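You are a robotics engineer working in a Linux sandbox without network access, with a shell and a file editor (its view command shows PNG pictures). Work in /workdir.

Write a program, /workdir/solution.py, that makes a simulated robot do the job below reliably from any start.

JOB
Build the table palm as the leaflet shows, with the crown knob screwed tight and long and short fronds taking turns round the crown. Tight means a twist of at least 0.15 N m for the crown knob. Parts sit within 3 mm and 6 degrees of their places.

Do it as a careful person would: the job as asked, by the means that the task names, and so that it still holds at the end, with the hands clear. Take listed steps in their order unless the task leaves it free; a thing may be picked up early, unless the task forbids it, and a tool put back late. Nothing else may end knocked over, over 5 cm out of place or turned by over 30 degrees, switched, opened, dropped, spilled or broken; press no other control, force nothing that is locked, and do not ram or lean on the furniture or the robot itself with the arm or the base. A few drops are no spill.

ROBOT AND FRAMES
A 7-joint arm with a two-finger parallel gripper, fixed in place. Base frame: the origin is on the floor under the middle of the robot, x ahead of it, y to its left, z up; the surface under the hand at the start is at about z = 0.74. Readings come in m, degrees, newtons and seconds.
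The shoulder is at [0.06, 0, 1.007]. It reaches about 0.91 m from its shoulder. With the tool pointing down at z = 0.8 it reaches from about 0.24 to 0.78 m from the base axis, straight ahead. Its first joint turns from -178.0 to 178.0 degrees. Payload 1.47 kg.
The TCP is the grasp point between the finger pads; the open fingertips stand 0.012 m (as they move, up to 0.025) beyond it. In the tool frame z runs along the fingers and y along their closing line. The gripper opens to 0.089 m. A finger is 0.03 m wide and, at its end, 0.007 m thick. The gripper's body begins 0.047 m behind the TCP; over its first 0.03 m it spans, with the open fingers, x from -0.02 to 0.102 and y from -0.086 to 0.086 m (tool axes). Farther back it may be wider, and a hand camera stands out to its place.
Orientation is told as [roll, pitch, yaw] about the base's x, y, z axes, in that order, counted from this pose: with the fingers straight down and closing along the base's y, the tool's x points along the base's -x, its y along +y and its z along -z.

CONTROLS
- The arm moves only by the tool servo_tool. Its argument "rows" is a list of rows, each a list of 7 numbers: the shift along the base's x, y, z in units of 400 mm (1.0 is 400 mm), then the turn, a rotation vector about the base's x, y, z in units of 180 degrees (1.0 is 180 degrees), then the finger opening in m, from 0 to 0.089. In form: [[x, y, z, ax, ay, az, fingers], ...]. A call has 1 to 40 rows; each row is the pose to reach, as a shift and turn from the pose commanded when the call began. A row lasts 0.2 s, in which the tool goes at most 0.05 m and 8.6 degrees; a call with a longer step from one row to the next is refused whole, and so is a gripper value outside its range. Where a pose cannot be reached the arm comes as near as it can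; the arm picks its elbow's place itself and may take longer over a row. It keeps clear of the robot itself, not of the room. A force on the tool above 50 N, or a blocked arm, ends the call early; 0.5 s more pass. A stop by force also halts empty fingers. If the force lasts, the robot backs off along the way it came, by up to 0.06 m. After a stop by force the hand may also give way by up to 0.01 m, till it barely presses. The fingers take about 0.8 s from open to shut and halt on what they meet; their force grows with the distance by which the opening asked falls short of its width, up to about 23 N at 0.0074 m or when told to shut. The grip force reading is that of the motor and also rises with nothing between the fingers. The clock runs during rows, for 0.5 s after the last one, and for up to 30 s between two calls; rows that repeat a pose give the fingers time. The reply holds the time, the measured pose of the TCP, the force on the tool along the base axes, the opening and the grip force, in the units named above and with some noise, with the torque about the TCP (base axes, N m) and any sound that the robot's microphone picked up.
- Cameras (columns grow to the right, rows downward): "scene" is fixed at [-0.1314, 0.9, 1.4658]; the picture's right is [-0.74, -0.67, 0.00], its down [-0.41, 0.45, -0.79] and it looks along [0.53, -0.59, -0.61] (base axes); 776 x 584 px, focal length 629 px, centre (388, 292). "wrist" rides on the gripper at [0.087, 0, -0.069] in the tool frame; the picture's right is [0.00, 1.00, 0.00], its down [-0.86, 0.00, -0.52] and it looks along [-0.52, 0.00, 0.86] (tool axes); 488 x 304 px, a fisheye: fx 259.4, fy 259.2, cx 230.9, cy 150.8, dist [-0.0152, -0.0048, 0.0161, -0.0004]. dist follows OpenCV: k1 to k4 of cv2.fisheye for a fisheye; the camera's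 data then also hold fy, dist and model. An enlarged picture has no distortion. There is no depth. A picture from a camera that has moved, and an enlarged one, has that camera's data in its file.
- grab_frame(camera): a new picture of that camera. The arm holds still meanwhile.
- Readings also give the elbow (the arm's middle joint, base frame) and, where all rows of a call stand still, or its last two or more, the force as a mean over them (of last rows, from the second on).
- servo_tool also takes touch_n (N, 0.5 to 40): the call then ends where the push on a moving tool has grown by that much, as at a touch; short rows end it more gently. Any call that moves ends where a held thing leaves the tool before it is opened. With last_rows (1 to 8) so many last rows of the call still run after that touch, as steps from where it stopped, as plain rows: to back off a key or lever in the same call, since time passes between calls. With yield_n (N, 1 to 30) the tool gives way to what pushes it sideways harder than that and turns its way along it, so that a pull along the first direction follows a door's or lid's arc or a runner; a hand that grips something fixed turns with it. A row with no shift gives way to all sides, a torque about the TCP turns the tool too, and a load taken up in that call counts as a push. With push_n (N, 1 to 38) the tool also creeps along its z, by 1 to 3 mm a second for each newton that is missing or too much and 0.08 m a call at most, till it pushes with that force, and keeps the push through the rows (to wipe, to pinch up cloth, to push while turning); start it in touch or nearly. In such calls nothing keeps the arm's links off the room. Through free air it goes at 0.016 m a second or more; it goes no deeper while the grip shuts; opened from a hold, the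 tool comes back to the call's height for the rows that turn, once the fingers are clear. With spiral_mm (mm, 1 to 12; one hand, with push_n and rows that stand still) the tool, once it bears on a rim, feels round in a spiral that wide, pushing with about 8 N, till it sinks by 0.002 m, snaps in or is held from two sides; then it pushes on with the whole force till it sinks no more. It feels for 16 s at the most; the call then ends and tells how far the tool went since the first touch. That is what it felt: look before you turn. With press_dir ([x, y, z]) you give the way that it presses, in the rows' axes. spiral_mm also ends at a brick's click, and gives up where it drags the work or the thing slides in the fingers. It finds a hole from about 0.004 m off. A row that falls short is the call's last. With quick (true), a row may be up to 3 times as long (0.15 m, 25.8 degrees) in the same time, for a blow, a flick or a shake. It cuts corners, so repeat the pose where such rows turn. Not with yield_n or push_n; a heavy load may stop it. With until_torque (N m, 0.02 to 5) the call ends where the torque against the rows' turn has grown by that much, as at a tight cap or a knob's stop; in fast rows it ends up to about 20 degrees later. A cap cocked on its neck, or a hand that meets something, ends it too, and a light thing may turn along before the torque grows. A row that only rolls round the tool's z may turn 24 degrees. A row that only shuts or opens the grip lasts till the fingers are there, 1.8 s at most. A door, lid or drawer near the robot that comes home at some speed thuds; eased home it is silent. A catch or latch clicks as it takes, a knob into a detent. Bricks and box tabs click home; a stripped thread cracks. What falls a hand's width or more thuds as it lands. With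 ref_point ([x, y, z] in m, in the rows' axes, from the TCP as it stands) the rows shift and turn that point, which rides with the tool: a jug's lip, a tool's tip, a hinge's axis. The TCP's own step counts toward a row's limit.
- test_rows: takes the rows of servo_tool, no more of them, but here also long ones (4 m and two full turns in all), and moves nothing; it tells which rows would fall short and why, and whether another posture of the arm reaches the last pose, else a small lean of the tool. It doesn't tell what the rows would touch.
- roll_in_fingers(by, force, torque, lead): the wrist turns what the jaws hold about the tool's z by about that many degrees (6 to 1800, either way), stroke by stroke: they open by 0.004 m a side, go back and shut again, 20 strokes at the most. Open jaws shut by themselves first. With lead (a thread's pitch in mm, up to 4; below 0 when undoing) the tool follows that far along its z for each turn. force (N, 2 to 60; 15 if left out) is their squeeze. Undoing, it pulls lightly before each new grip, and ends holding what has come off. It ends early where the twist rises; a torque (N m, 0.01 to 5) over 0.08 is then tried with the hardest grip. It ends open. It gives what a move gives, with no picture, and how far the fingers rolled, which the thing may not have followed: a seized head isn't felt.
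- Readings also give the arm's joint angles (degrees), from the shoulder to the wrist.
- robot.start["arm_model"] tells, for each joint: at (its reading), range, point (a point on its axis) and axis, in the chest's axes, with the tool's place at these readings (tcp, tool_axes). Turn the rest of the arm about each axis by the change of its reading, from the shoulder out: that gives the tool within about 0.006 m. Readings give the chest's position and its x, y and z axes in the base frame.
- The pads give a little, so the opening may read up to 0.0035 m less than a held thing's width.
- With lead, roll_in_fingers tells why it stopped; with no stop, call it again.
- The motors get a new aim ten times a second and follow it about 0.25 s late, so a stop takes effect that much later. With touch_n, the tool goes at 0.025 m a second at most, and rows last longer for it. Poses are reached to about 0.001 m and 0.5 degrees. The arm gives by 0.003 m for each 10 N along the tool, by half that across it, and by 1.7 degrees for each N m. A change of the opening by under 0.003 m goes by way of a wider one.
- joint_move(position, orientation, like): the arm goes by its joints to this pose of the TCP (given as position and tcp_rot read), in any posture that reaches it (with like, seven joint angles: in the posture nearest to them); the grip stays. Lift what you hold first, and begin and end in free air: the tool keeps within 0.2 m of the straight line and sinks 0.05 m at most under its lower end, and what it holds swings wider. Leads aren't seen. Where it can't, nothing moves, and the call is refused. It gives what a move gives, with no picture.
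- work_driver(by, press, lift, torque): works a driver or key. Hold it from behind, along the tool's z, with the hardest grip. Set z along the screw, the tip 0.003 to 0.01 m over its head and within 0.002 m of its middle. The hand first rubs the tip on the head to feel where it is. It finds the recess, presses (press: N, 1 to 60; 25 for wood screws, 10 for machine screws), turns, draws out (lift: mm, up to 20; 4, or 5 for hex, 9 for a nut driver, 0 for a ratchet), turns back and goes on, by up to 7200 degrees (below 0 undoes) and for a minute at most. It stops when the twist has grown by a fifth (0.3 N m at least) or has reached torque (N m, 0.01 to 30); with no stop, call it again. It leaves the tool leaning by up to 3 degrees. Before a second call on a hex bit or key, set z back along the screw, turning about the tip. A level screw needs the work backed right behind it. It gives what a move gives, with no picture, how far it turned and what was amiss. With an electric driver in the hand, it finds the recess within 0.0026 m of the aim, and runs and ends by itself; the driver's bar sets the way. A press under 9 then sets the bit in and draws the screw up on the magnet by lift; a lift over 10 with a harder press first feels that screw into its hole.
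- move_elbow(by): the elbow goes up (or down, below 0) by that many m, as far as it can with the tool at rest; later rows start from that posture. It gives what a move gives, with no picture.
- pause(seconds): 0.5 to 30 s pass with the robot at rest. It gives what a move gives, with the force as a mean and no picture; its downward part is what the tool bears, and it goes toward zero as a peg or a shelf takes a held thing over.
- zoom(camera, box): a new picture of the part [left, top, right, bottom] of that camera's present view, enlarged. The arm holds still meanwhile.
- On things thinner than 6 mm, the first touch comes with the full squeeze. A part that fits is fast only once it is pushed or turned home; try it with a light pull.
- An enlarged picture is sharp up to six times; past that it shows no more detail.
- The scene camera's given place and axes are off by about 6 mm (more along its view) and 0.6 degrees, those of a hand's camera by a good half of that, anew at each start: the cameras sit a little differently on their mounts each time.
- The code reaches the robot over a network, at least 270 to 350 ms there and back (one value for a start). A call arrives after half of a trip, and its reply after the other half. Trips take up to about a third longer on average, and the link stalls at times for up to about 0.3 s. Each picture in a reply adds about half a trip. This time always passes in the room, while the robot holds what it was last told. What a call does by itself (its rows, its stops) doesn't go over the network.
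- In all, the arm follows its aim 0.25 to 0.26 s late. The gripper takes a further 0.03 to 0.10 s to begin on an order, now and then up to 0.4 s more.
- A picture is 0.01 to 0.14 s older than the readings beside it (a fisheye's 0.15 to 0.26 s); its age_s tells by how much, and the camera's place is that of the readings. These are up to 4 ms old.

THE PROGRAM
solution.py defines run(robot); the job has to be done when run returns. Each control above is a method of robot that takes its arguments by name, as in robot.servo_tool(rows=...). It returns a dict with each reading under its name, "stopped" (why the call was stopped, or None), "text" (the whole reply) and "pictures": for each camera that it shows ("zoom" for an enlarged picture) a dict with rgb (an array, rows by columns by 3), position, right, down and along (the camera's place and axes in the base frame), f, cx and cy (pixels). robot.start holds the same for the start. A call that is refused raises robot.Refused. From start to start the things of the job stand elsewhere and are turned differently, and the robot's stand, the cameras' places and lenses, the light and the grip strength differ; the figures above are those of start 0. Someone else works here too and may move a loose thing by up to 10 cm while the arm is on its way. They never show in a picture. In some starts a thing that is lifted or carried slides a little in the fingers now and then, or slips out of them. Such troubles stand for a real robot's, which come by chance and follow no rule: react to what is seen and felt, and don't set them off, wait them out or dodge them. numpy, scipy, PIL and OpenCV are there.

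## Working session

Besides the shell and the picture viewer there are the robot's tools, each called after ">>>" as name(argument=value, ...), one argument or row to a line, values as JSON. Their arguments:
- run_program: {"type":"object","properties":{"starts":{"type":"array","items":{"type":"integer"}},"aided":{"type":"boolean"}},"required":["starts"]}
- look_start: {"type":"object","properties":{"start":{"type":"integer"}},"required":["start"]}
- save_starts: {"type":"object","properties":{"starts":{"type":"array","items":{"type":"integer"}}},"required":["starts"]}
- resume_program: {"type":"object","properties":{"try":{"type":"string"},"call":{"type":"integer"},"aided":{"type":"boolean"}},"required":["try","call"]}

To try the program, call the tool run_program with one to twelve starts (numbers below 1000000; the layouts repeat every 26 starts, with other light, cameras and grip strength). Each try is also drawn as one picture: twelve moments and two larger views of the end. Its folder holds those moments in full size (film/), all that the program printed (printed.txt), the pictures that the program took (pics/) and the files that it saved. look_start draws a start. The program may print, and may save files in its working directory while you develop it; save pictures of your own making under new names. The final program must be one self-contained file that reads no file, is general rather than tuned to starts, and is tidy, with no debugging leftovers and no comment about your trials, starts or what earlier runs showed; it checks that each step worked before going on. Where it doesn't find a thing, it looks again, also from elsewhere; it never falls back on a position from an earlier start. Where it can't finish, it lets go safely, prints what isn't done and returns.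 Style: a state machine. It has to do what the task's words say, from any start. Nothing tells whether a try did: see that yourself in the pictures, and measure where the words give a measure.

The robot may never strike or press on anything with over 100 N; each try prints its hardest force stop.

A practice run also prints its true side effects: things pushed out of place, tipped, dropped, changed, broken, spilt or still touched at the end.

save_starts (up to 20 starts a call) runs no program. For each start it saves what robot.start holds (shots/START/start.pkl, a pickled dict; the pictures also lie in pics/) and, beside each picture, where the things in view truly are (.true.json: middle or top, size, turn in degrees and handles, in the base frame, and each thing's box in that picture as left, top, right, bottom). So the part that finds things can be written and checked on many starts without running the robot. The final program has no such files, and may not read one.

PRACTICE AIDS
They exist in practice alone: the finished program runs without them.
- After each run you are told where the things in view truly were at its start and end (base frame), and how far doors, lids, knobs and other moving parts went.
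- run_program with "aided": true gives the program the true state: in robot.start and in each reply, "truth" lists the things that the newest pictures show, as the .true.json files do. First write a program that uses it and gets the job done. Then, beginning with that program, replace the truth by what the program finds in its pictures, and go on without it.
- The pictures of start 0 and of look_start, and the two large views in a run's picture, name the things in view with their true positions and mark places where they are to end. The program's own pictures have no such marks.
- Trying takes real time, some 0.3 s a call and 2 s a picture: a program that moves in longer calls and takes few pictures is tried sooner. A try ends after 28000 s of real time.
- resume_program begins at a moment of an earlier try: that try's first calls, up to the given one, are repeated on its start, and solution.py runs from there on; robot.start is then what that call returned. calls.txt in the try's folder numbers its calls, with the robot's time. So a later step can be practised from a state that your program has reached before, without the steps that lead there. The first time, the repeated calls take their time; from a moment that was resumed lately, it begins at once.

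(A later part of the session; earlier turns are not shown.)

```bash
cd /workdir; cat dev/off.py dev/dbg.py dev/trace.py dev/build.py dev/t14.py; ls runs
```

```text
import sys;sys.path.insert(0,'/workdir/dev')
from sol import *
import pickle,time,json,glob
from mont import mont
np.set_printoptions(precision=4,suppress=True,linewidth=200)
def old(s):
    D=pickle.load(open(f'/workdir/runs/009_start{s}/log.pkl','rb'));cam=CameraSetup();V=[]
    for e in D['log']:
        if e['cam']=='wrist':
            v=View(e['pic'],cam,pose(e['R'],e['p']),e['opening']);v.tag=e['tag'];V.append(v)
    for v in V: v.update()
    return V,D,cam
def stream(path):
    out=[]
    with open(path,'rb') as f:
        while True:
            try: out.append(pickle.load(f))
            except EOFError: return out
def load(run,calibrated=True):
    d=glob.glob(f'/workdir/runs/{run}')[0];E=stream(d+'/views.pkl');cam=CameraSetup();V=[]
    cam.offsets=[e['off'] for e in E]
    if calibrated: cam.mount=E[-1]['mount'];cam.gains=E[-1]['gains']
    for e in E:
        v=View.__new__(View);v.raw=e['raw'];v.size=v.raw.shape[1::-1];v.focal=e['f'];v.centre=e['c'];v.camera=cam;v.tool=e['tool'];v.opening=e['opening'];v.told=e['told']
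        v.tag=e['tag'];v.e=e;v.index=len(V);v.update();V.append(v)
    return V,pickle.load(open(d+'/start.pkl','rb')),cam
KINDS={k.name:k for k in TRUNK+[KNOB,LONG,SHORT]}
def states(run):
    d=glob.glob(f'/workdir/runs/{run}')[0];st=pickle.load(open(d+'/start.pkl','rb'));out=[]
    for name,call,nv,table,pot,leaflet,rack,boards,loose,built,part,inh,goal in stream(d+'/states.pkl'):
        s=Site(table,Kinematics(st).shoulder);s.pot,s.leaflet,s.rack,s.boards=pot,leaflet,rack,boards
        s.loose=[Part(KINDS[n],T) for n,T in loose];s.built=[Part(KINDS[n],T) for n,T in built]
        p=None if not part else next((q for q in s.loose if q.kind.name==part[0] and np.allclose(q.pose,part[1])),Part(KINDS[part[0]],part[1]))
        out.append(dict(name=name,call=call,view=nv,site=s,part=p,in_hand=inh,goal=goal))
    return out
def overlay(v,pts=(),size=None,colour=(255,0,0),gamma=1):
    im=(255*(v.raw/255)**gamma).astype(np.uint8).copy()
    for P in pts:
        for q in v.project(P): cv2.circle(im,tuple(int(x) for x in q.clip(-999,999).round()),1,colour,-1)
    return im
def outline(v,kind,T,im=None,colour=(255,0,0)):
    im=v.raw.copy() if im is None else im
    c,_=cv2.findContours(np.uint8(v.draw(kind.bodies(T))),cv2.RETR_LIST,cv2.CHAIN_APPROX_NONE);cv2.drawContours(im,c,-1,colour,1);return im
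# ---- debug layer (development only)
import pickle as _pk, time as _time
LOG = []
TAG = ['']
_shoot = Arm.shoot
def _logged_shoot(self, target, radius):
    v = _shoot(self, target, radius)
    e = dict(tag=TAG[0], raw=v.raw, f=v.focal, c=v.centre, told=v.told, tool=v.tool, opening=v.opening, off=self.camera.offsets[-1],
             target=np.array(target), time=self.reply.get('time'), truth=_TRUTH[0], n=_CALLS[0], mount=self.camera.mount.copy(), gains=self.camera.gains.copy(), joints=self.joints.copy())
    v.index = len(LOG); LOG.append(1)
    with open('views.pkl', 'ab') as f: _pk.dump(e, f)
    return v
Arm.shoot = _logged_shoot
_TRUTH = [None]; _CALLS = [0]
def note(*a):
    with open('notes.txt', 'a') as f: print(f'[{_CALLS[0]} v{len(LOG)}]', *a, file=f)
class Spy:
    def __init__(self, robot):
        self._r = robot; self.start = robot.start; self.Refused = robot.Refused
        _TRUTH[0] = robot.start.get('truth')
        _pk.dump(dict(robot.start), open('start.pkl', 'wb'))
    def __getattr__(self, name):
        fn = getattr(self._r, name)
        def call(**k):
            _CALLS[0] += 1
            try: r = fn(**k)
            except self._r.Refused as e:
                with open('calls.log', 'a') as f: print(_CALLS[0], name, 'REFUSED', e, file=f)
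                raise
            if r.get('truth') is not None and name in ('zoom', 'grab_frame'): _TRUTH[0] = r['truth']
            with open('calls.log', 'a') as f:
                print(_CALLS[0], TAG[0], name, {a: (len(b) if a == 'rows' else b) for a, b in k.items()}, 't', r.get('time'), r.get('position'), r.get('tcp_rot'), 'F', r.get('mean force', r.get('wrist_force')), 'M', r.get('moment'), 'w', r.get('opening'), r.get('grasp_force'),
                      'STOP ' + str(r['stopped']) if r.get('stopped') else '', [l for l in r.get('text', '').split('\n') if l.split(':')[0] not in _KNOWN][:6] if name != 'zoom' else '', file=f)
            return r
        return call
_KNOWN = {'time', 'position', 'tcp_rot', 'wrist_force', 'moment', 'opening', 'grasp_force', 'joint angles', 'elbow', 'chest position', 'chest axes', 'mean force', ''}
np.set_printoptions(precision=4, suppress=True, linewidth=200)
# ---- tracing of the job (development only)
def _short(T):
    return f"{(T[:3,3]*1000).round(1)} yaw{azimuth_of(T[:3,0]):.0f} tilt{angle_between(T[:3,2],Z):.1f}"
def _truth_near(name, p):
    T = [t for t in (_TRUTH[0] or []) if name.split()[-1] in t['name']]
    if not T: return ''
    t = min(T, key=lambda t: np.linalg.norm(p - t['centre']))
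    return f" | truth d{((p - t['centre'])*1000).round(1)} yaw{t['yaw']:.0f} tilt{t['tilt']}"
def _wrap_state(name):
    f = getattr(Job, name)
    def g(self):
        TAG[0] = name; t = _time.process_time()
        note('>>', name, self.part.kind.name if self.part else '', 't', self.arm.reply['time'])
        if name == 'pick':
            h = self.plan.hold; tool = self.part.pose @ h.grasp
            note('   plan', self.deliver.__name__, f'cost {self.plan.cost:.1f} tilt {angle_between(tool[:3,2],-Z):.0f}/{angle_between((self.plan.goal@h.grasp)[:3,2],-Z):.0f} tip', (apply(h.grasp, finger_tip(h.width)*Z)*1000).round(), 'x', h.grasp[:3,0].round(1), 'goal', _short(self.plan.goal))
        _pk.dump((name, _CALLS[0], len(LOG), self.site.table, self.site.pot, self.site.leaflet, self.site.rack, self.site.boards, [(p.kind.name, p.pose) for p in self.site.loose], [(p.kind.name, p.pose) for p in self.site.built],
                  self.part and (self.part.kind.name, self.part.pose), self.in_hand, self.plan and self.plan.goal), open('states.pkl', 'ab'))
        try: r = f(self)
        except Trouble as e:
            note('!!', name, type(e).__name__, e); raise
        if name == 'map_table':
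            note('   map', sorted((p.kind.name.split()[0][:4] + p.kind.name.split()[-1][:2], round(float(p.quality), 2)) for p in self.site.loose), 'cpu', round(_time.process_time() - t))
        if name == 'measure_crown': note('   crown', _short(self.site.crown().pose), _truth_near('slotted', self.site.crown().middle))
        if name == 'pick': note('   width', self.arm.width)
        return r
    g.__name__ = name
    setattr(Job, name, g)
for _n in [n for n, f in vars(Job).items() if callable(f) and getattr(f, '__code__', None) and f.__code__.co_argcount == 1 and n not in ('run', '__init__', 'update_views', 'load_bodies', 'check_load', 'check_pot')]: _wrap_state(_n)
_refit, _inhand, _fit_pot, _fit_frond = refit, fit_in_hand, fit_pot, fit_frond
def refit(views, part, site):
    r = _refit(views, part, site)
    note('   refit', None if r is None else f'q{r.quality:.2f} moved {gap(r.pose, part.pose)[0]*1000:.1f} ' + _short(r.pose) + _truth_near(r.kind.name, r.middle)); return r
def fit_in_hand(view, part, site):
    T = _inhand(view, part, site); a = inverse(view.tool)
    note('   inhand', 'REJECTED' if T is part.pose else '', (((a @ T)[:3,3] - (a @ part.pose)[:3,3])*1000).round(1), rotvec_of((a @ T)[:3,:3] @ (a @ part.pose)[:3,:3].T).round(1), _truth_near(part.kind.name, apply(T, part.kind.middle))); return T
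def fit_pot(views, T, *a, **k):
    r = _fit_pot(views, T, *a, **k)
    if TAG[0] not in ('calibrate',): note('   pot', None if r is None else ((r[:3,3] - T[:3,3])*1000).round(1))
    return r
def fit_frond(views, frond, site, covers, cells, **o):
    r = _fit_frond(views, frond, site, covers, cells, **o)
    if TAG[0] == 'check_frond':
        d = inverse(_JOB[0].plan.goal) @ r.pose
        note('   planted', f'q{r.quality:.2f}', (d[:3,3]*1000).round(1), rotvec_of(d[:3,:3]).round(1), _truth_near(r.kind.name, apply(_JOB[0].plan.goal, r.kind.middle)))
    return r
_JOB = [None]
def run(robot):
    _JOB[0] = Job(Spy(robot)); _JOB[0].run(); note('END', len(_JOB[0].site.built), _JOB[0].arm.reply['time'], 'cpu', round(_time.process_time()))
import sys,glob
parts=sorted(glob.glob('/workdir/src/[a-z]_*.py'))
s=''.join(open(p).read() for p in parts)
open('/workdir/dev/sol.py','w').write(s)
for extra in sys.argv[1:]: s+='\n\n'+open(extra).read()
open('/workdir/solution.py','w').write(s)
compile(s,'solution.py','exec');print(len(s.split('\n')),'lines')
from off import *
def tr(v,p):
    T=v.e['truth'];t=min(T,key=lambda t:np.linalg.norm(p.middle-t['centre']));return ((p.middle-t['centre'])*1000).round(1),t['tilt']
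for run in ('013_start1','013_start3','013_start9'):
    V,st,cam=load(run);S=states(run);last=None
    for i,s in enumerate(S[:-1]):
        n=S[i+1]['view']-s['view'];vs=V[s['view']:s['view']+n];p=s['part']
        if s['name']=='inspect' and S[i+1]['name']=='pick' and S[i+2]['view']>S[i+1]['view']:
            vs=V[s['view']:s['view']+2];r=refit(vs,p,s['site'])
            if r: T=fit_edges(vs,p.kind.hole,r.pose,LEANING,(.001,.0006),stiffness=.002)[0];last=r
            print(run,s['view'],p.kind.name,r and (round(r.quality,2),round(r.pose[2,3],4),tr(vs[0],r),round(angle_between(T[:3,2],Z),1)),'apart',round(angle_between(*(v.eye-p.middle for v in vs))))
        if s['name']=='thread':
            h=Part(p.kind,vs[0].tool@s['in_hand']);T=fit_in_hand(vs[0],h,s['site']);a=inverse(vs[0].tool)
            print('   inhand',T is h.pose,(((a@T)[:3,3]-(a@h.pose)[:3,3])*1000).round(1),rotvec_of((a@T)[:3,:3]@(a@h.pose)[:3,:3].T).round(1),tr(vs[0],Part(p.kind,T)))
        if s['name']=='check_trunk':
            t=max((t for t in vs[0].e['truth'] if 'trunk' in t['name']),key=lambda t:t['centre'][2]);c=np.array(t['centre'])-p.kind.height/2*Z
            print('   ontrunk',[(on_trunk(v,Part(p.kind,pose(None,c))),on_trunk(v,Part(SECTION,pose(None,c+p.kind.height*Z))),on_trunk(v,Part(p.kind,pose(None,c-.027*Z))),round(angle_between(v.eye-c,Z))) for v in vs])
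002_start9
003_start0
004_start0
005_start0
006_start0
007_start1
008_start0
009_start11
009_start2
009_start4
009_start9
010_start0
010_start9
011_start0
011_start1
011_start10
011_start11
011_start12
011_start2
011_start3
011_start4
011_start5
011_start6
011_start8
011_start9
012_start0
013_start1
013_start3
013_start9
```

View /workdir/start0/pics/000_scene.png

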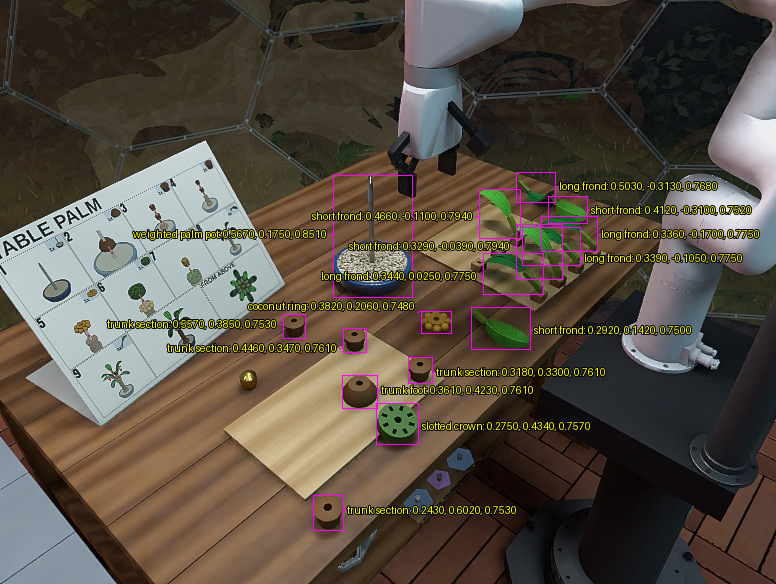

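```bash
cd /workdir; head -70 runs/013_start9/notes.txt; cat dev/mont.py; ls runs/013_start9 runs/013_start9/film | head -40
```

```text
[0 v0] >> survey  t 0.0
[40 v11] >> calibrate  t 49.7
[72 v19] >> map_table  t 97.8
[72 v19]    map [('cocori', 0.92), ('crowcr', 1.0), ('crowkn', 0.9), ('longfr', 0.92), ('longfr', 0.92), ('longfr', 0.93), ('longfr', 0.94), ('shorfr', 0.92), ('shorfr', 0.93), ('shorfr', 0.94), ('shorfr', 0.94), ('trunfo', 0.99), ('trunse', 0.93), ('trunse', 0.94), ('trunse', 0.94), ('trunse', 0.96)] cpu 14
[72 v19] >> choose  t 97.8
[72 v19] >> inspect trunk foot t 97.8
[75 v20]    refit q0.96 moved 0.9 [523.3 377.7 748. ] yaw0 tilt0.0 | truth d[ 0.3 -0.3  0. ] yaw-170 tilt0
[75 v20] >> pick trunk foot t 117.2
[75 v20]    plan thread cost 1.5 tilt 0/0 tip [0. 0. 2.] x [1. 0. 0.] goal [665.5 181.8 962. ] yaw0 tilt0.0
[78 v21] !! pick Lost the trunk foot has been moved
[78 v21] >> recover trunk foot t 122.8
[78 v21] >> survey trunk foot t 122.8
[122 v32]    pot [-0.4 -2.4  0. ]
[122 v32] >> map_table trunk foot t 178.4
[122 v32]    map [('cocori', 0.91), ('crowcr', 0.97), ('crowkn', 0.87), ('longfr', 0.92), ('longfr', 0.92), ('longfr', 0.92), ('longfr', 0.93), ('shorfr', 0.92), ('shorfr', 0.92), ('shorfr', 0.94), ('shorfr', 0.94), ('trunfo', 0.99), ('trunse', 0.93), ('trunse', 0.94), ('trunse', 0.95), ('trunse', 0.99)] cpu 18
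[122 v32] >> choose trunk foot t 178.4
[122 v32] >> inspect trunk foot t 178.4
[127 v33]    refit q0.98 moved 1.5 [482.5 411.2 748. ] yaw0 tilt0.0 | truth d[-0.5  0.2  0. ] yaw-167 tilt0
[127 v33] >> pick trunk foot t 202.5
[127 v33]    plan thread cost 1.5 tilt 0/0 tip [0. 0. 2.] x [1. 0. 0.] goal [665.6 181.6 962. ] yaw0 tilt0.0
[132 v34]    refit q0.89 moved 0.1 [482.6 411.1 748. ] yaw0 tilt0.0 | truth d[-0.4  0.1  0. ] yaw-167 tilt0
[139 v34]    width 0.0539
[139 v34] >> thread trunk foot t 221.3
[144 v35]    inhand  [ 0.1 -0.1  0.1] [-0.   0.1 -0. ]  | truth d[-0.3  0.1 -0.8] yaw-167 tilt0
[146 v36]    pot [-0.4  0.3  0. ]
[155 v36] >> check_trunk trunk foot t 264.6
[157 v37] >> choose trunk foot t 265.6
[157 v37] >> inspect trunk section t 265.6
[162 v38]    refit q0.73 moved 5.8 [476.9 145.8 744.6] yaw0 tilt0.0 | truth d[2.9 0.8 5.1] yaw125 tilt0
[162 v38] >> pick trunk section t 272.1
[162 v38]    plan thread cost 0.8 tilt 0/0 tip [0. 0. 9.] x [1. 0. 0.] goal [665.2 182.  962. ] yaw0 tilt0.0
[165 v39]    refit q0.71 moved 4.8 [475.9 144.9 740. ] yaw0 tilt0.0 | truth d[ 1.9 -0.1  0.5] yaw125 tilt0
[172 v39]    width 0.0362
[172 v39] >> thread trunk section t 288.1
[177 v40]    inhand  [-0.7 -0.4 -0.5] [ 0.   0.4 -0. ]  | truth d[0.5 0.2 0.3] yaw125 tilt1
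[179 v41]    pot [-0.5 -0.5  0. ]
[188 v41] >> check_trunk trunk section t 332.7
[196 v44] !! check_trunk Lost the trunk section is not seen on the trunk
[196 v44] >> recover trunk section t 345.8
[196 v44] >> survey trunk section t 345.8
[244 v55]    pot [ 2.6 -0.6  0. ]
[244 v55] >> map_table trunk section t 405.6
[244 v55]    map [('cocori', 0.89), ('crowcr', 1.0), ('crowkn', 0.91), ('longfr', 0.92), ('longfr', 0.92), ('longfr', 0.93), ('longfr', 0.94), ('shorfr', 0.92), ('shorfr', 0.93), ('shorfr', 0.94), ('shorfr', 0.94), ('trunse', 0.95), ('trunse', 0.95), ('trunse', 0.96)] cpu 16
[244 v55] >> choose trunk section t 405.6
[244 v55] >> inspect trunk section t 405.6
[247 v56]    refit q0.81 moved 5.5 [451.2 529.9 752.6] yaw0 tilt0.0 | truth d[-1.8 -2.1  5.1] yaw-165 tilt0
[247 v56] >> pick trunk section t 425.8
[247 v56]    plan thread cost 1.1 tilt 0/0 tip [0. 0. 9.] x [1. 0. 0.] goal [664.6 181.4 962. ] yaw0 tilt0.0
[252 v57] !! pick Lost the trunk section has been moved
[252 v57] >> recover trunk section t 433.7
[252 v57] >> survey trunk section t 433.7
[300 v68]    pot [-1.3 -0.3  0. ]
[300 v68] >> map_table trunk section t 492.7
[300 v68]    map [('cocori', 0.92), ('crowcr', 1.0), ('crowkn', 0.91), ('longfr', 0.92), ('longfr', 0.92), ('longfr', 0.93), ('longfr', 0.94), ('shorfr', 0.87), ('shorfr', 0.92), ('shorfr', 0.92), ('shorfr', 0.94), ('shorfr', 0.94), ('trunse', 0.93), ('trunse', 0.94), ('trunse', 0.96)] cpu 20
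[300 v68] >> choose trunk section t 492.7
[300 v68] >> inspect trunk section t 492.7
[305 v69]    refit q0.71 moved 2.6 [451.6 533.5 748. ] yaw0 tilt0.0 | truth d[-1.4  1.5  0.5] yaw-165 tilt0
[305 v69] >> pick trunk section t 519.5
[305 v69]    plan thread cost 1.2 tilt 0/0 tip [0. 0. 9.] x [0.9 0.5 0. ] goal [664.7 181.7 962. ] yaw0 tilt0.0
[308 v70]    refit q0.70 moved 1.7 [452.9 532.4 748. ] yaw0 tilt0.0 | truth d[-0.1  0.4  0.5] yaw-165 tilt0
[315 v70]    width 0.0362
[315 v70] >> thread trunk section t 535.4
[320 v71]    inhand  [0.1 0.2 0. ] [ 0.  -0.1 -0. ]  | truth d[ 0.4 -0.  -0.2] yaw-165 tilt0
[322 v72]    pot [-0.3  0.2  0. ]
[331 v72] >> check_trunk trunk section t 563.8
[341 v75] !! check_trunk Lost the trunk section is not seen on the trunk
[341 v75] >> recover trunk section t 578.4
[341 v75] >> survey trunk section t 578.4
[391 v86]    pot [ 0.5 -2.5  0. ]
[391 v86] >> map_table trunk section t 645.8
import sys,numpy as np
from PIL import Image, ImageDraw
def mont(ims,cols,out,labels=None,scale=1):
    ims=[Image.fromarray(i) if isinstance(i,np.ndarray) else (Image.open(i) if isinstance(i,str) else i) for i in ims]
    if scale!=1: ims=[i.resize((int(i.width*scale),int(i.height*scale)),Image.LANCZOS) for i in ims]
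    w=max(i.width for i in ims);h=max(i.height for i in ims);rows=-(-len(ims)//cols)
    M=Image.new('RGB',(w*cols,h*rows));d=ImageDraw.Draw(M)
    for k,i in enumerate(ims):
        M.paste(i,((k%cols)*w,(k//cols)*h))
        if labels: d.text(((k%cols)*w+3,(k//cols)*h+3),str(labels[k]),fill=(255,255,0))
    M.save(out)
if __name__=='__main__':
    fs=sys.argv[4:]; mont(fs,int(sys.argv[2]),sys.argv[1],[f.split('/')[-1][:-4] for f in fs],float(sys.argv[3]))
runs/013_start9:
calls.log
calls.txt
film
film.png
notes.txt
pics
printed.txt
solution.py
start.pkl
states.pkl
views.pkl

runs/013_start9/film:
00_0s.png
01_36s.png
02_84s.png
03_139s.png
04_210s.png
05_345s.png
06_476s.png
07_746s.png
08_876s.png
09_1041s.png
10_1285s.png
11_1482s.png
```

```bash
cd /workdir; for r in 013_start1 013_start3 013_start9; do echo $r; grep -E "thread .*(touch_n|push_n)" runs/$r/calls.log | cut -c1-420; done; grep -n "thread" runs/013_start9/calls.log | head -20 | cut -c1-260
```

```text
013_start1
85 thread servo_tool {'rows': 18, 'touch_n': 3} t 141.7 [0.6398, 0.1371, 0.9209] [-0.4, 0.1, -120.1] F [0.5, 0.4, 0.5] M [-0.02, 0.05, -0.01] w 0.054 27.7  ["joints allow a turn about the tool's z of: [210.0, -160.0]"]
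207 thread servo_tool {'rows': 20, 'touch_n': 3} t 392.7 [0.6383, 0.1369, 0.981] [0.3, 0.1, -150.1] F [-0.8, 0.2, -1.1] M [-0.01, -0.01, 0.0] w 0.0365 28.2 STOP stopped in row 6: the force on the tool changed by as much as was asked; the commanded pose now lies on the row's line, as far along as the tool got ["joints allow a turn about the tool's z of: [180.0, -190.0]", "stopped in row 6: the force on the tool change
208 thread servo_tool {'rows': 2, 'push_n': 6, 'spiral_mm': 3, 'press_dir': [0, 0, -1]} t 403.6 [0.6409, 0.1383, 0.9154] [0.4, -0.7, -150.1] F [1.14, 0.39, 2.01] M [-0.03, -0.01, 0.01] w 0.0365 27.5 STOP stopped in row 2: it sank and bears again, or is held from two sides; the commanded pose is now the measured one ["joints allow a turn about the tool's z of: [180.0, -190.0]", 'the tool went since the first touch: [0
209 thread servo_tool {'rows': 2, 'touch_n': 3} t 404.8 [0.6411, 0.1385, 0.921] [0.4, -0.8, -150.1] F [-1.6, -1.0, -1.4] M [0.0, 0.0, 0.02] w 0.0365 27.2  ["joints allow a turn about the tool's z of: [180.0, -190.0]"]
498 thread servo_tool {'rows': 21, 'touch_n': 3} t 1126.8 [0.6396, 0.1388, 0.9208] [0.2, -10.3, 90.2] F [1.0, -0.4, -0.7] M [0.0, -0.03, -0.02] w 0.0364 28.0  ["joints allow a turn about the tool's z of: [70.0, -310.0]"]
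013_start3
99 thread servo_tool {'rows': 18, 'touch_n': 3} t 160.5 [0.636, 0.2017, 0.968] [0.1, 0.4, -179.4] F [1.7, -1.2, -0.7] M [-0.05, -0.02, 0.02] w 0.0529 21.1 STOP stopped in row 8: the force on the tool changed by as much as was asked; the commanded pose now lies on the row's line, as far along as the tool got ["joints allow a turn about the tool's z of: [150.0, -220.0]", "stopped in row 8: the force on the tool changed
100 thread servo_tool {'rows': 2, 'push_n': 6, 'spiral_mm': 3, 'press_dir': [0, 0, -1]} t 185.4 [0.6336, 0.2027, 0.9155] [0.0, 0.5, 179.9] F [1.98, -0.16, 4.17] M [-0.01, -0.09, 0.09] w 0.0529 20.6  ["joints allow a turn about the tool's z of: [150.0, -220.0]", 'the tool went since the first touch: [-0.0024, 0.0008, 0.0]']
101 thread servo_tool {'rows': 2, 'touch_n': 3} t 186.7 [0.6335, 0.2029, 0.9155] [0.0, 0.6, -179.7] F [-1.0, -0.5, -0.5] M [0.02, -0.04, -0.03] w 0.0529 21.1 STOP stopped in row 2: the force on the tool changed by as much as was asked; the commanded pose now lies on the row's line, as far along as the tool got ["joints allow a turn about the tool's z of: [150.0, -220.0]", "stopped in row 2: the force on the tool chan
013_start9
150 thread servo_tool {'rows': 18, 'touch_n': 3} t 239.1 [0.6649, 0.1815, 0.9267] [-0.4, 0.2, 179.9] F [3.2, 1.5, -0.3] M [-0.03, -0.01, 0.0] w 0.0539 20.1 STOP stopped in row 18: the force on the tool changed by as much as was asked; the commanded pose now lies on the row's line, as far along as the tool got ["joints allow a turn about the tool's z of: [160.0, -210.0]", "stopped in row 18: the force on the tool chan
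151 thread servo_tool {'rows': 2, 'push_n': 6, 'spiral_mm': 3, 'press_dir': [0, 0, -1]} t 257.7 [0.6644, 0.1808, 0.9155] [-0.3, 0.6, 178.5] F [1.25, -0.33, 5.36] M [-0.06, -0.21, -0.02] w 0.0539 19.7  ["joints allow a turn about the tool's z of: [170.0, -210.0]", 'the tool went since the first touch: [-0.0007, -0.0003, 0.0001]']
152 thread servo_tool {'rows': 2, 'touch_n': 3} t 259.2 [0.6637, 0.1813, 0.9155] [-0.2, 0.5, 179.6] F [4.7, 1.7, 0.9] M [0.04, -0.13, 0.02] w 0.0539 19.1 STOP stopped in row 2: the force on the tool changed by as much as was asked; the commanded pose now lies on the row's line, as far along as the tool got ["joints allow a turn about the tool's z of: [170.0, -210.0]", "stopped in row 2: the force on the tool changed 
183 thread servo_tool {'rows': 20, 'touch_n': 3} t 303.7 [0.6664, 0.1815, 0.9592] [0.3, -0.5, 179.6] F [1.3, -0.3, -0.2] M [0.04, -0.02, -0.01] w 0.0362 19.2 STOP stopped in row 13: the force on the tool changed by as much as was asked; the commanded pose now lies on the row's line, as far along as the tool got ["joints allow a turn about the tool's z of: [160.0, -210.0]", "stopped in row 13: the force on the tool ch
184 thread servo_tool {'rows': 2, 'push_n': 6, 'spiral_mm': 3, 'press_dir': [0, 0, -1]} t 327.1 [0.6659, 0.1821, 0.9155] [0.0, 0.1, -178.7] F [1.71, -0.39, 4.61] M [0.15, 0.03, -0.08] w 0.0362 19.4  ["joints allow a turn about the tool's z of: [170.0, -210.0]", 'the tool went since the first touch: [-0.0006, 0.0007, 0.0]']
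185 thread servo_tool {'rows': 2, 'touch_n': 3} t 328.4 [0.6659, 0.1822, 0.9155] [0.4, -0.3, -179.2] F [-0.6, -2.9, 4.7] M [0.03, -0.14, -0.02] w 0.0362 19.2 STOP stopped in row 2: the force on the tool changed by as much as was asked; the commanded pose now lies on the row's line, as far along as the tool got ["joints allow a turn about the tool's z of: [170.0, -210.0]", "stopped in row 2: the force on the tool chan
326 thread servo_tool {'rows': 19, 'touch_n': 3} t 551.2 [0.6635, 0.1835, 0.9771] [0.5, 0.2, -150.2] F [0.6, -1.7, -0.4] M [-0.06, -0.03, -0.02] w 0.0362 19.9 STOP stopped in row 8: the force on the tool changed by as much as was asked; the commanded pose now lies on the row's line, as far along as the tool got ["joints allow a turn about the tool's z of: [210.0, -160.0]", "stopped in row 8: the force on the tool cha
327 thread servo_tool {'rows': 2, 'push_n': 6, 'spiral_mm': 3, 'press_dir': [0, 0, -1]} t 557.8 [0.6645, 0.1827, 0.9153] [-0.4, 0.2, -150.2] F [0.57, -0.43, 1.13] M [0.0, -0.03, 0.02] w 0.0362 20.1 STOP stopped in row 2: it sank and bears again, or is held from two sides; the commanded pose is now the measured one ["joints allow a turn about the tool's z of: [210.0, -160.0]", 'the tool went since the first touch: [0.
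328 thread servo_tool {'rows': 2, 'touch_n': 3} t 559.1 [0.6647, 0.1827, 0.9229] [-0.4, 0.2, -150.2] F [0.7, 0.1, -1.3] M [0.06, 0.01, -0.02] w 0.0362 20.2  ["joints allow a turn about the tool's z of: [210.0, -160.0]"]
730 thread servo_tool {'rows': 21, 'touch_n': 3} t 1248.2 [0.6689, 0.1811, 0.9799] [0.3, 9.5, 179.8] F [-0.8, 1.3, 0.6] M [0.0, -0.03, -0.05] w 0.0351 19.5 STOP stopped in row 8: the force on the tool changed by as much as was asked; the commanded pose now lies on the row's line, as far along as the tool got ["joints allow a turn about the tool's z of: [190.0, -190.0]", "stopped in row 8: the force on the tool change
731 thread servo_tool {'rows': 2, 'push_n': 6, 'spiral_mm': 3, 'press_dir': [0, 0, -1]} t 1273.0 [0.6688, 0.1812, 0.9158] [0.2, 9.9, -179.1] F [-2.11, 0.9, 3.98] M [0.1, -0.12, -0.06] w 0.0351 20.1  ["joints allow a turn about the tool's z of: [190.0, -200.0]", 'the tool went since the first touch: [0.0008, -0.0005, 0.0]']
732 thread servo_tool {'rows': 2, 'touch_n': 3} t 1274.3 [0.6686, 0.181, 0.9157] [0.2, 9.9, -179.6] F [-0.4, 0.2, 0.6] M [-0.03, -0.03, 0.02] w 0.0351 20.1 STOP stopped in row 2: the force on the tool changed by as much as was asked; the commanded pose now lies on the row's line, as far along as the tool got ["joints allow a turn about the tool's z of: [190.0, -200.0]", "stopped in row 2: the force on the tool change
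140:140 thread servo_tool {'rows': 15} t 225.4 [0.6634, 0.1813, 1.0086] [-0.4, 0.1, 179.9] F [1.1, -0.4, 0.3] M [-0.01, 0.01, -0.01] w 0.0539 20.1  ["joints allow a turn about the tool's z of: [160.0, -210.0]"]
141:141 thread servo_tool {'rows': 1} t 226.4 [0.6634, 0.1813, 1.0087] [-0.4, 0.1, 179.9] F [-0.11, -0.14, -0.56] M [-0.01, -0.02, -0.03] w 0.0539 19.7  ["joints allow a turn about the tool's z of: [160.0, -210.0]"]
142:142 thread servo_tool {'rows': 2} t 227.6 [0.667, 0.1818, 1.0112] [-0.4, 0.1, 179.9] F [0.0, 0.3, 0.6] M [-0.01, 0.04, -0.01] w 0.0539 19.7  ["joints allow a turn about the tool's z of: [160.0, -210.0]"]
143:143 thread servo_tool {'rows': 1} t 228.7 [0.667, 0.1818, 1.0112] [-0.4, 0.1, 179.9] F [0.03, -0.09, -0.41] M [0.03, -0.03, -0.02] w 0.0539 20.0  ["joints allow a turn about the tool's z of: [160.0, -210.0]"]
144:144 thread zoom {'camera': 'wrist', 'box': [123, 145, 339, 304]} t None None None F None M None w None None  
145:145 thread servo_tool {'rows': 1} t 230.2 [0.667, 0.1818, 1.0112] [-0.4, 0.1, 179.9] F [-0.51, -0.11, -0.21] M [0.01, -0.02, -0.01] w 0.0539 20.0  ["joints allow a turn about the tool's z of: [160.0, -210.0]"]
146:146 thread zoom {'camera': 'wrist', 'box': [160, 11, 305, 156]} t None None None F None M None w None None  
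147:147 thread servo_tool {'rows': 1} t 232.1 [0.667, 0.1822, 0.9925] [-0.4, 0.1, 179.9] F [-0.3, 0.3, 0.2] M [0.01, 0.04, 0.03] w 0.0539 20.2  ["joints allow a turn about the tool's z of: [160.0, -210.0]"]
148:148 thread servo_tool {'rows': 2} t 233.3 [0.6654, 0.1808, 0.9916] [-0.4, 0.1, 179.9] F [-0.4, 0.8, -0.1] M [-0.02, -0.01, 0.03] w 0.0539 20.0  ["joints allow a turn about the tool's z of: [160.0, -210.0]"]
149:149 thread servo_tool {'rows': 2} t 234.5 [0.6648, 0.1815, 0.9901] [-0.4, 0.1, 179.9] F [-0.9, 0.8, 0.6] M [-0.02, -0.01, -0.01] w 0.0539 19.6  ["joints allow a turn about the tool's z of: [160.0, -210.0]"]
150:150 thread servo_tool {'rows': 18, 'touch_n': 3} t 239.1 [0.6649, 0.1815, 0.9267] [-0.4, 0.2, 179.9] F [3.2, 1.5, -0.3] M [-0.03, -0.01, 0.0] w 0.0539 20.1 STOP stopped in row 18: the force on the tool changed by as much as was asked; the commanded pose no
151:151 thread servo_tool {'rows': 2, 'push_n': 6, 'spiral_mm': 3, 'press_dir': [0, 0, -1]} t 257.7 [0.6644, 0.1808, 0.9155] [-0.3, 0.6, 178.5] F [1.25, -0.33, 5.36] M [-0.06, -0.21, -0.02] w 0.0539 19.7  ["joints allow a turn about the tool's z of: [170.0, -2
152:152 thread servo_tool {'rows': 2, 'touch_n': 3} t 259.2 [0.6637, 0.1813, 0.9155] [-0.2, 0.5, 179.6] F [4.7, 1.7, 0.9] M [0.04, -0.13, 0.02] w 0.0539 19.1 STOP stopped in row 2: the force on the tool changed by as much as was asked; the commanded pose now l
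153:153 thread servo_tool {'rows': 2} t 261.7 [0.6641, 0.1816, 0.9152] [-0.2, 0.5, 179.6] F [0.4, -0.01, 0.76] M [0.0, 0.02, -0.01] w 0.068 0.1  ["joints allow a turn about the tool's z of: [170.0, -210.0]", 'heard: thud']
154:154 thread servo_tool {'rows': 3} t 263.2 [0.6609, 0.1789, 0.936] [-0.2, 0.0, 179.6] F [-0.1, 0.0, 0.1] M [0.01, -0.02, -0.01] w 0.068 0.1  ["joints allow a turn about the tool's z of: [160.0, -210.0]"]
155:155 thread servo_tool {'rows': 2} t 264.6 [0.6617, 0.1812, 1.026] [-0.2, 0.1, 179.6] F [0.2, 0.0, 0.3] M [-0.02, 0.0, 0.05] w 0.068 0.2  ["joints allow a turn about the tool's z of: [160.0, -210.0]"]
173:173 thread servo_tool {'rows': 11} t 291.3 [0.6662, 0.1804, 1.0168] [0.0, -0.3, 179.5] F [-0.3, 0.4, -0.8] M [-0.06, 0.01, -0.01] w 0.0362 19.7  ["joints allow a turn about the tool's z of: [160.0, -210.0]"]
174:174 thread servo_tool {'rows': 1} t 292.3 [0.6661, 0.1804, 1.0167] [-0.1, -0.3, 179.6] F [-0.14, 0.3, -0.32] M [0.0, 0.03, 0.0] w 0.0362 20.3  ["joints allow a turn about the tool's z of: [160.0, -210.0]"]
175:175 thread servo_tool {'rows': 2} t 293.5 [0.6657, 0.1819, 1.0201] [0.2, 0.1, 179.5] F [-0.8, 0.4, -1.1] M [0.02, 0.0, 0.02] w 0.0362 19.7  ["joints allow a turn about the tool's z of: [160.0, -210.0]"]
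176:176 thread servo_tool {'rows': 1} t 294.6 [0.6657, 0.182, 1.0202] [0.2, 0.1, 179.6] F [-0.03, -0.3, 0.04] M [0.02, 0.0, 0.02] w 0.0362 19.5  ["joints allow a turn about the tool's z of: [160.0, -210.0]"]
```

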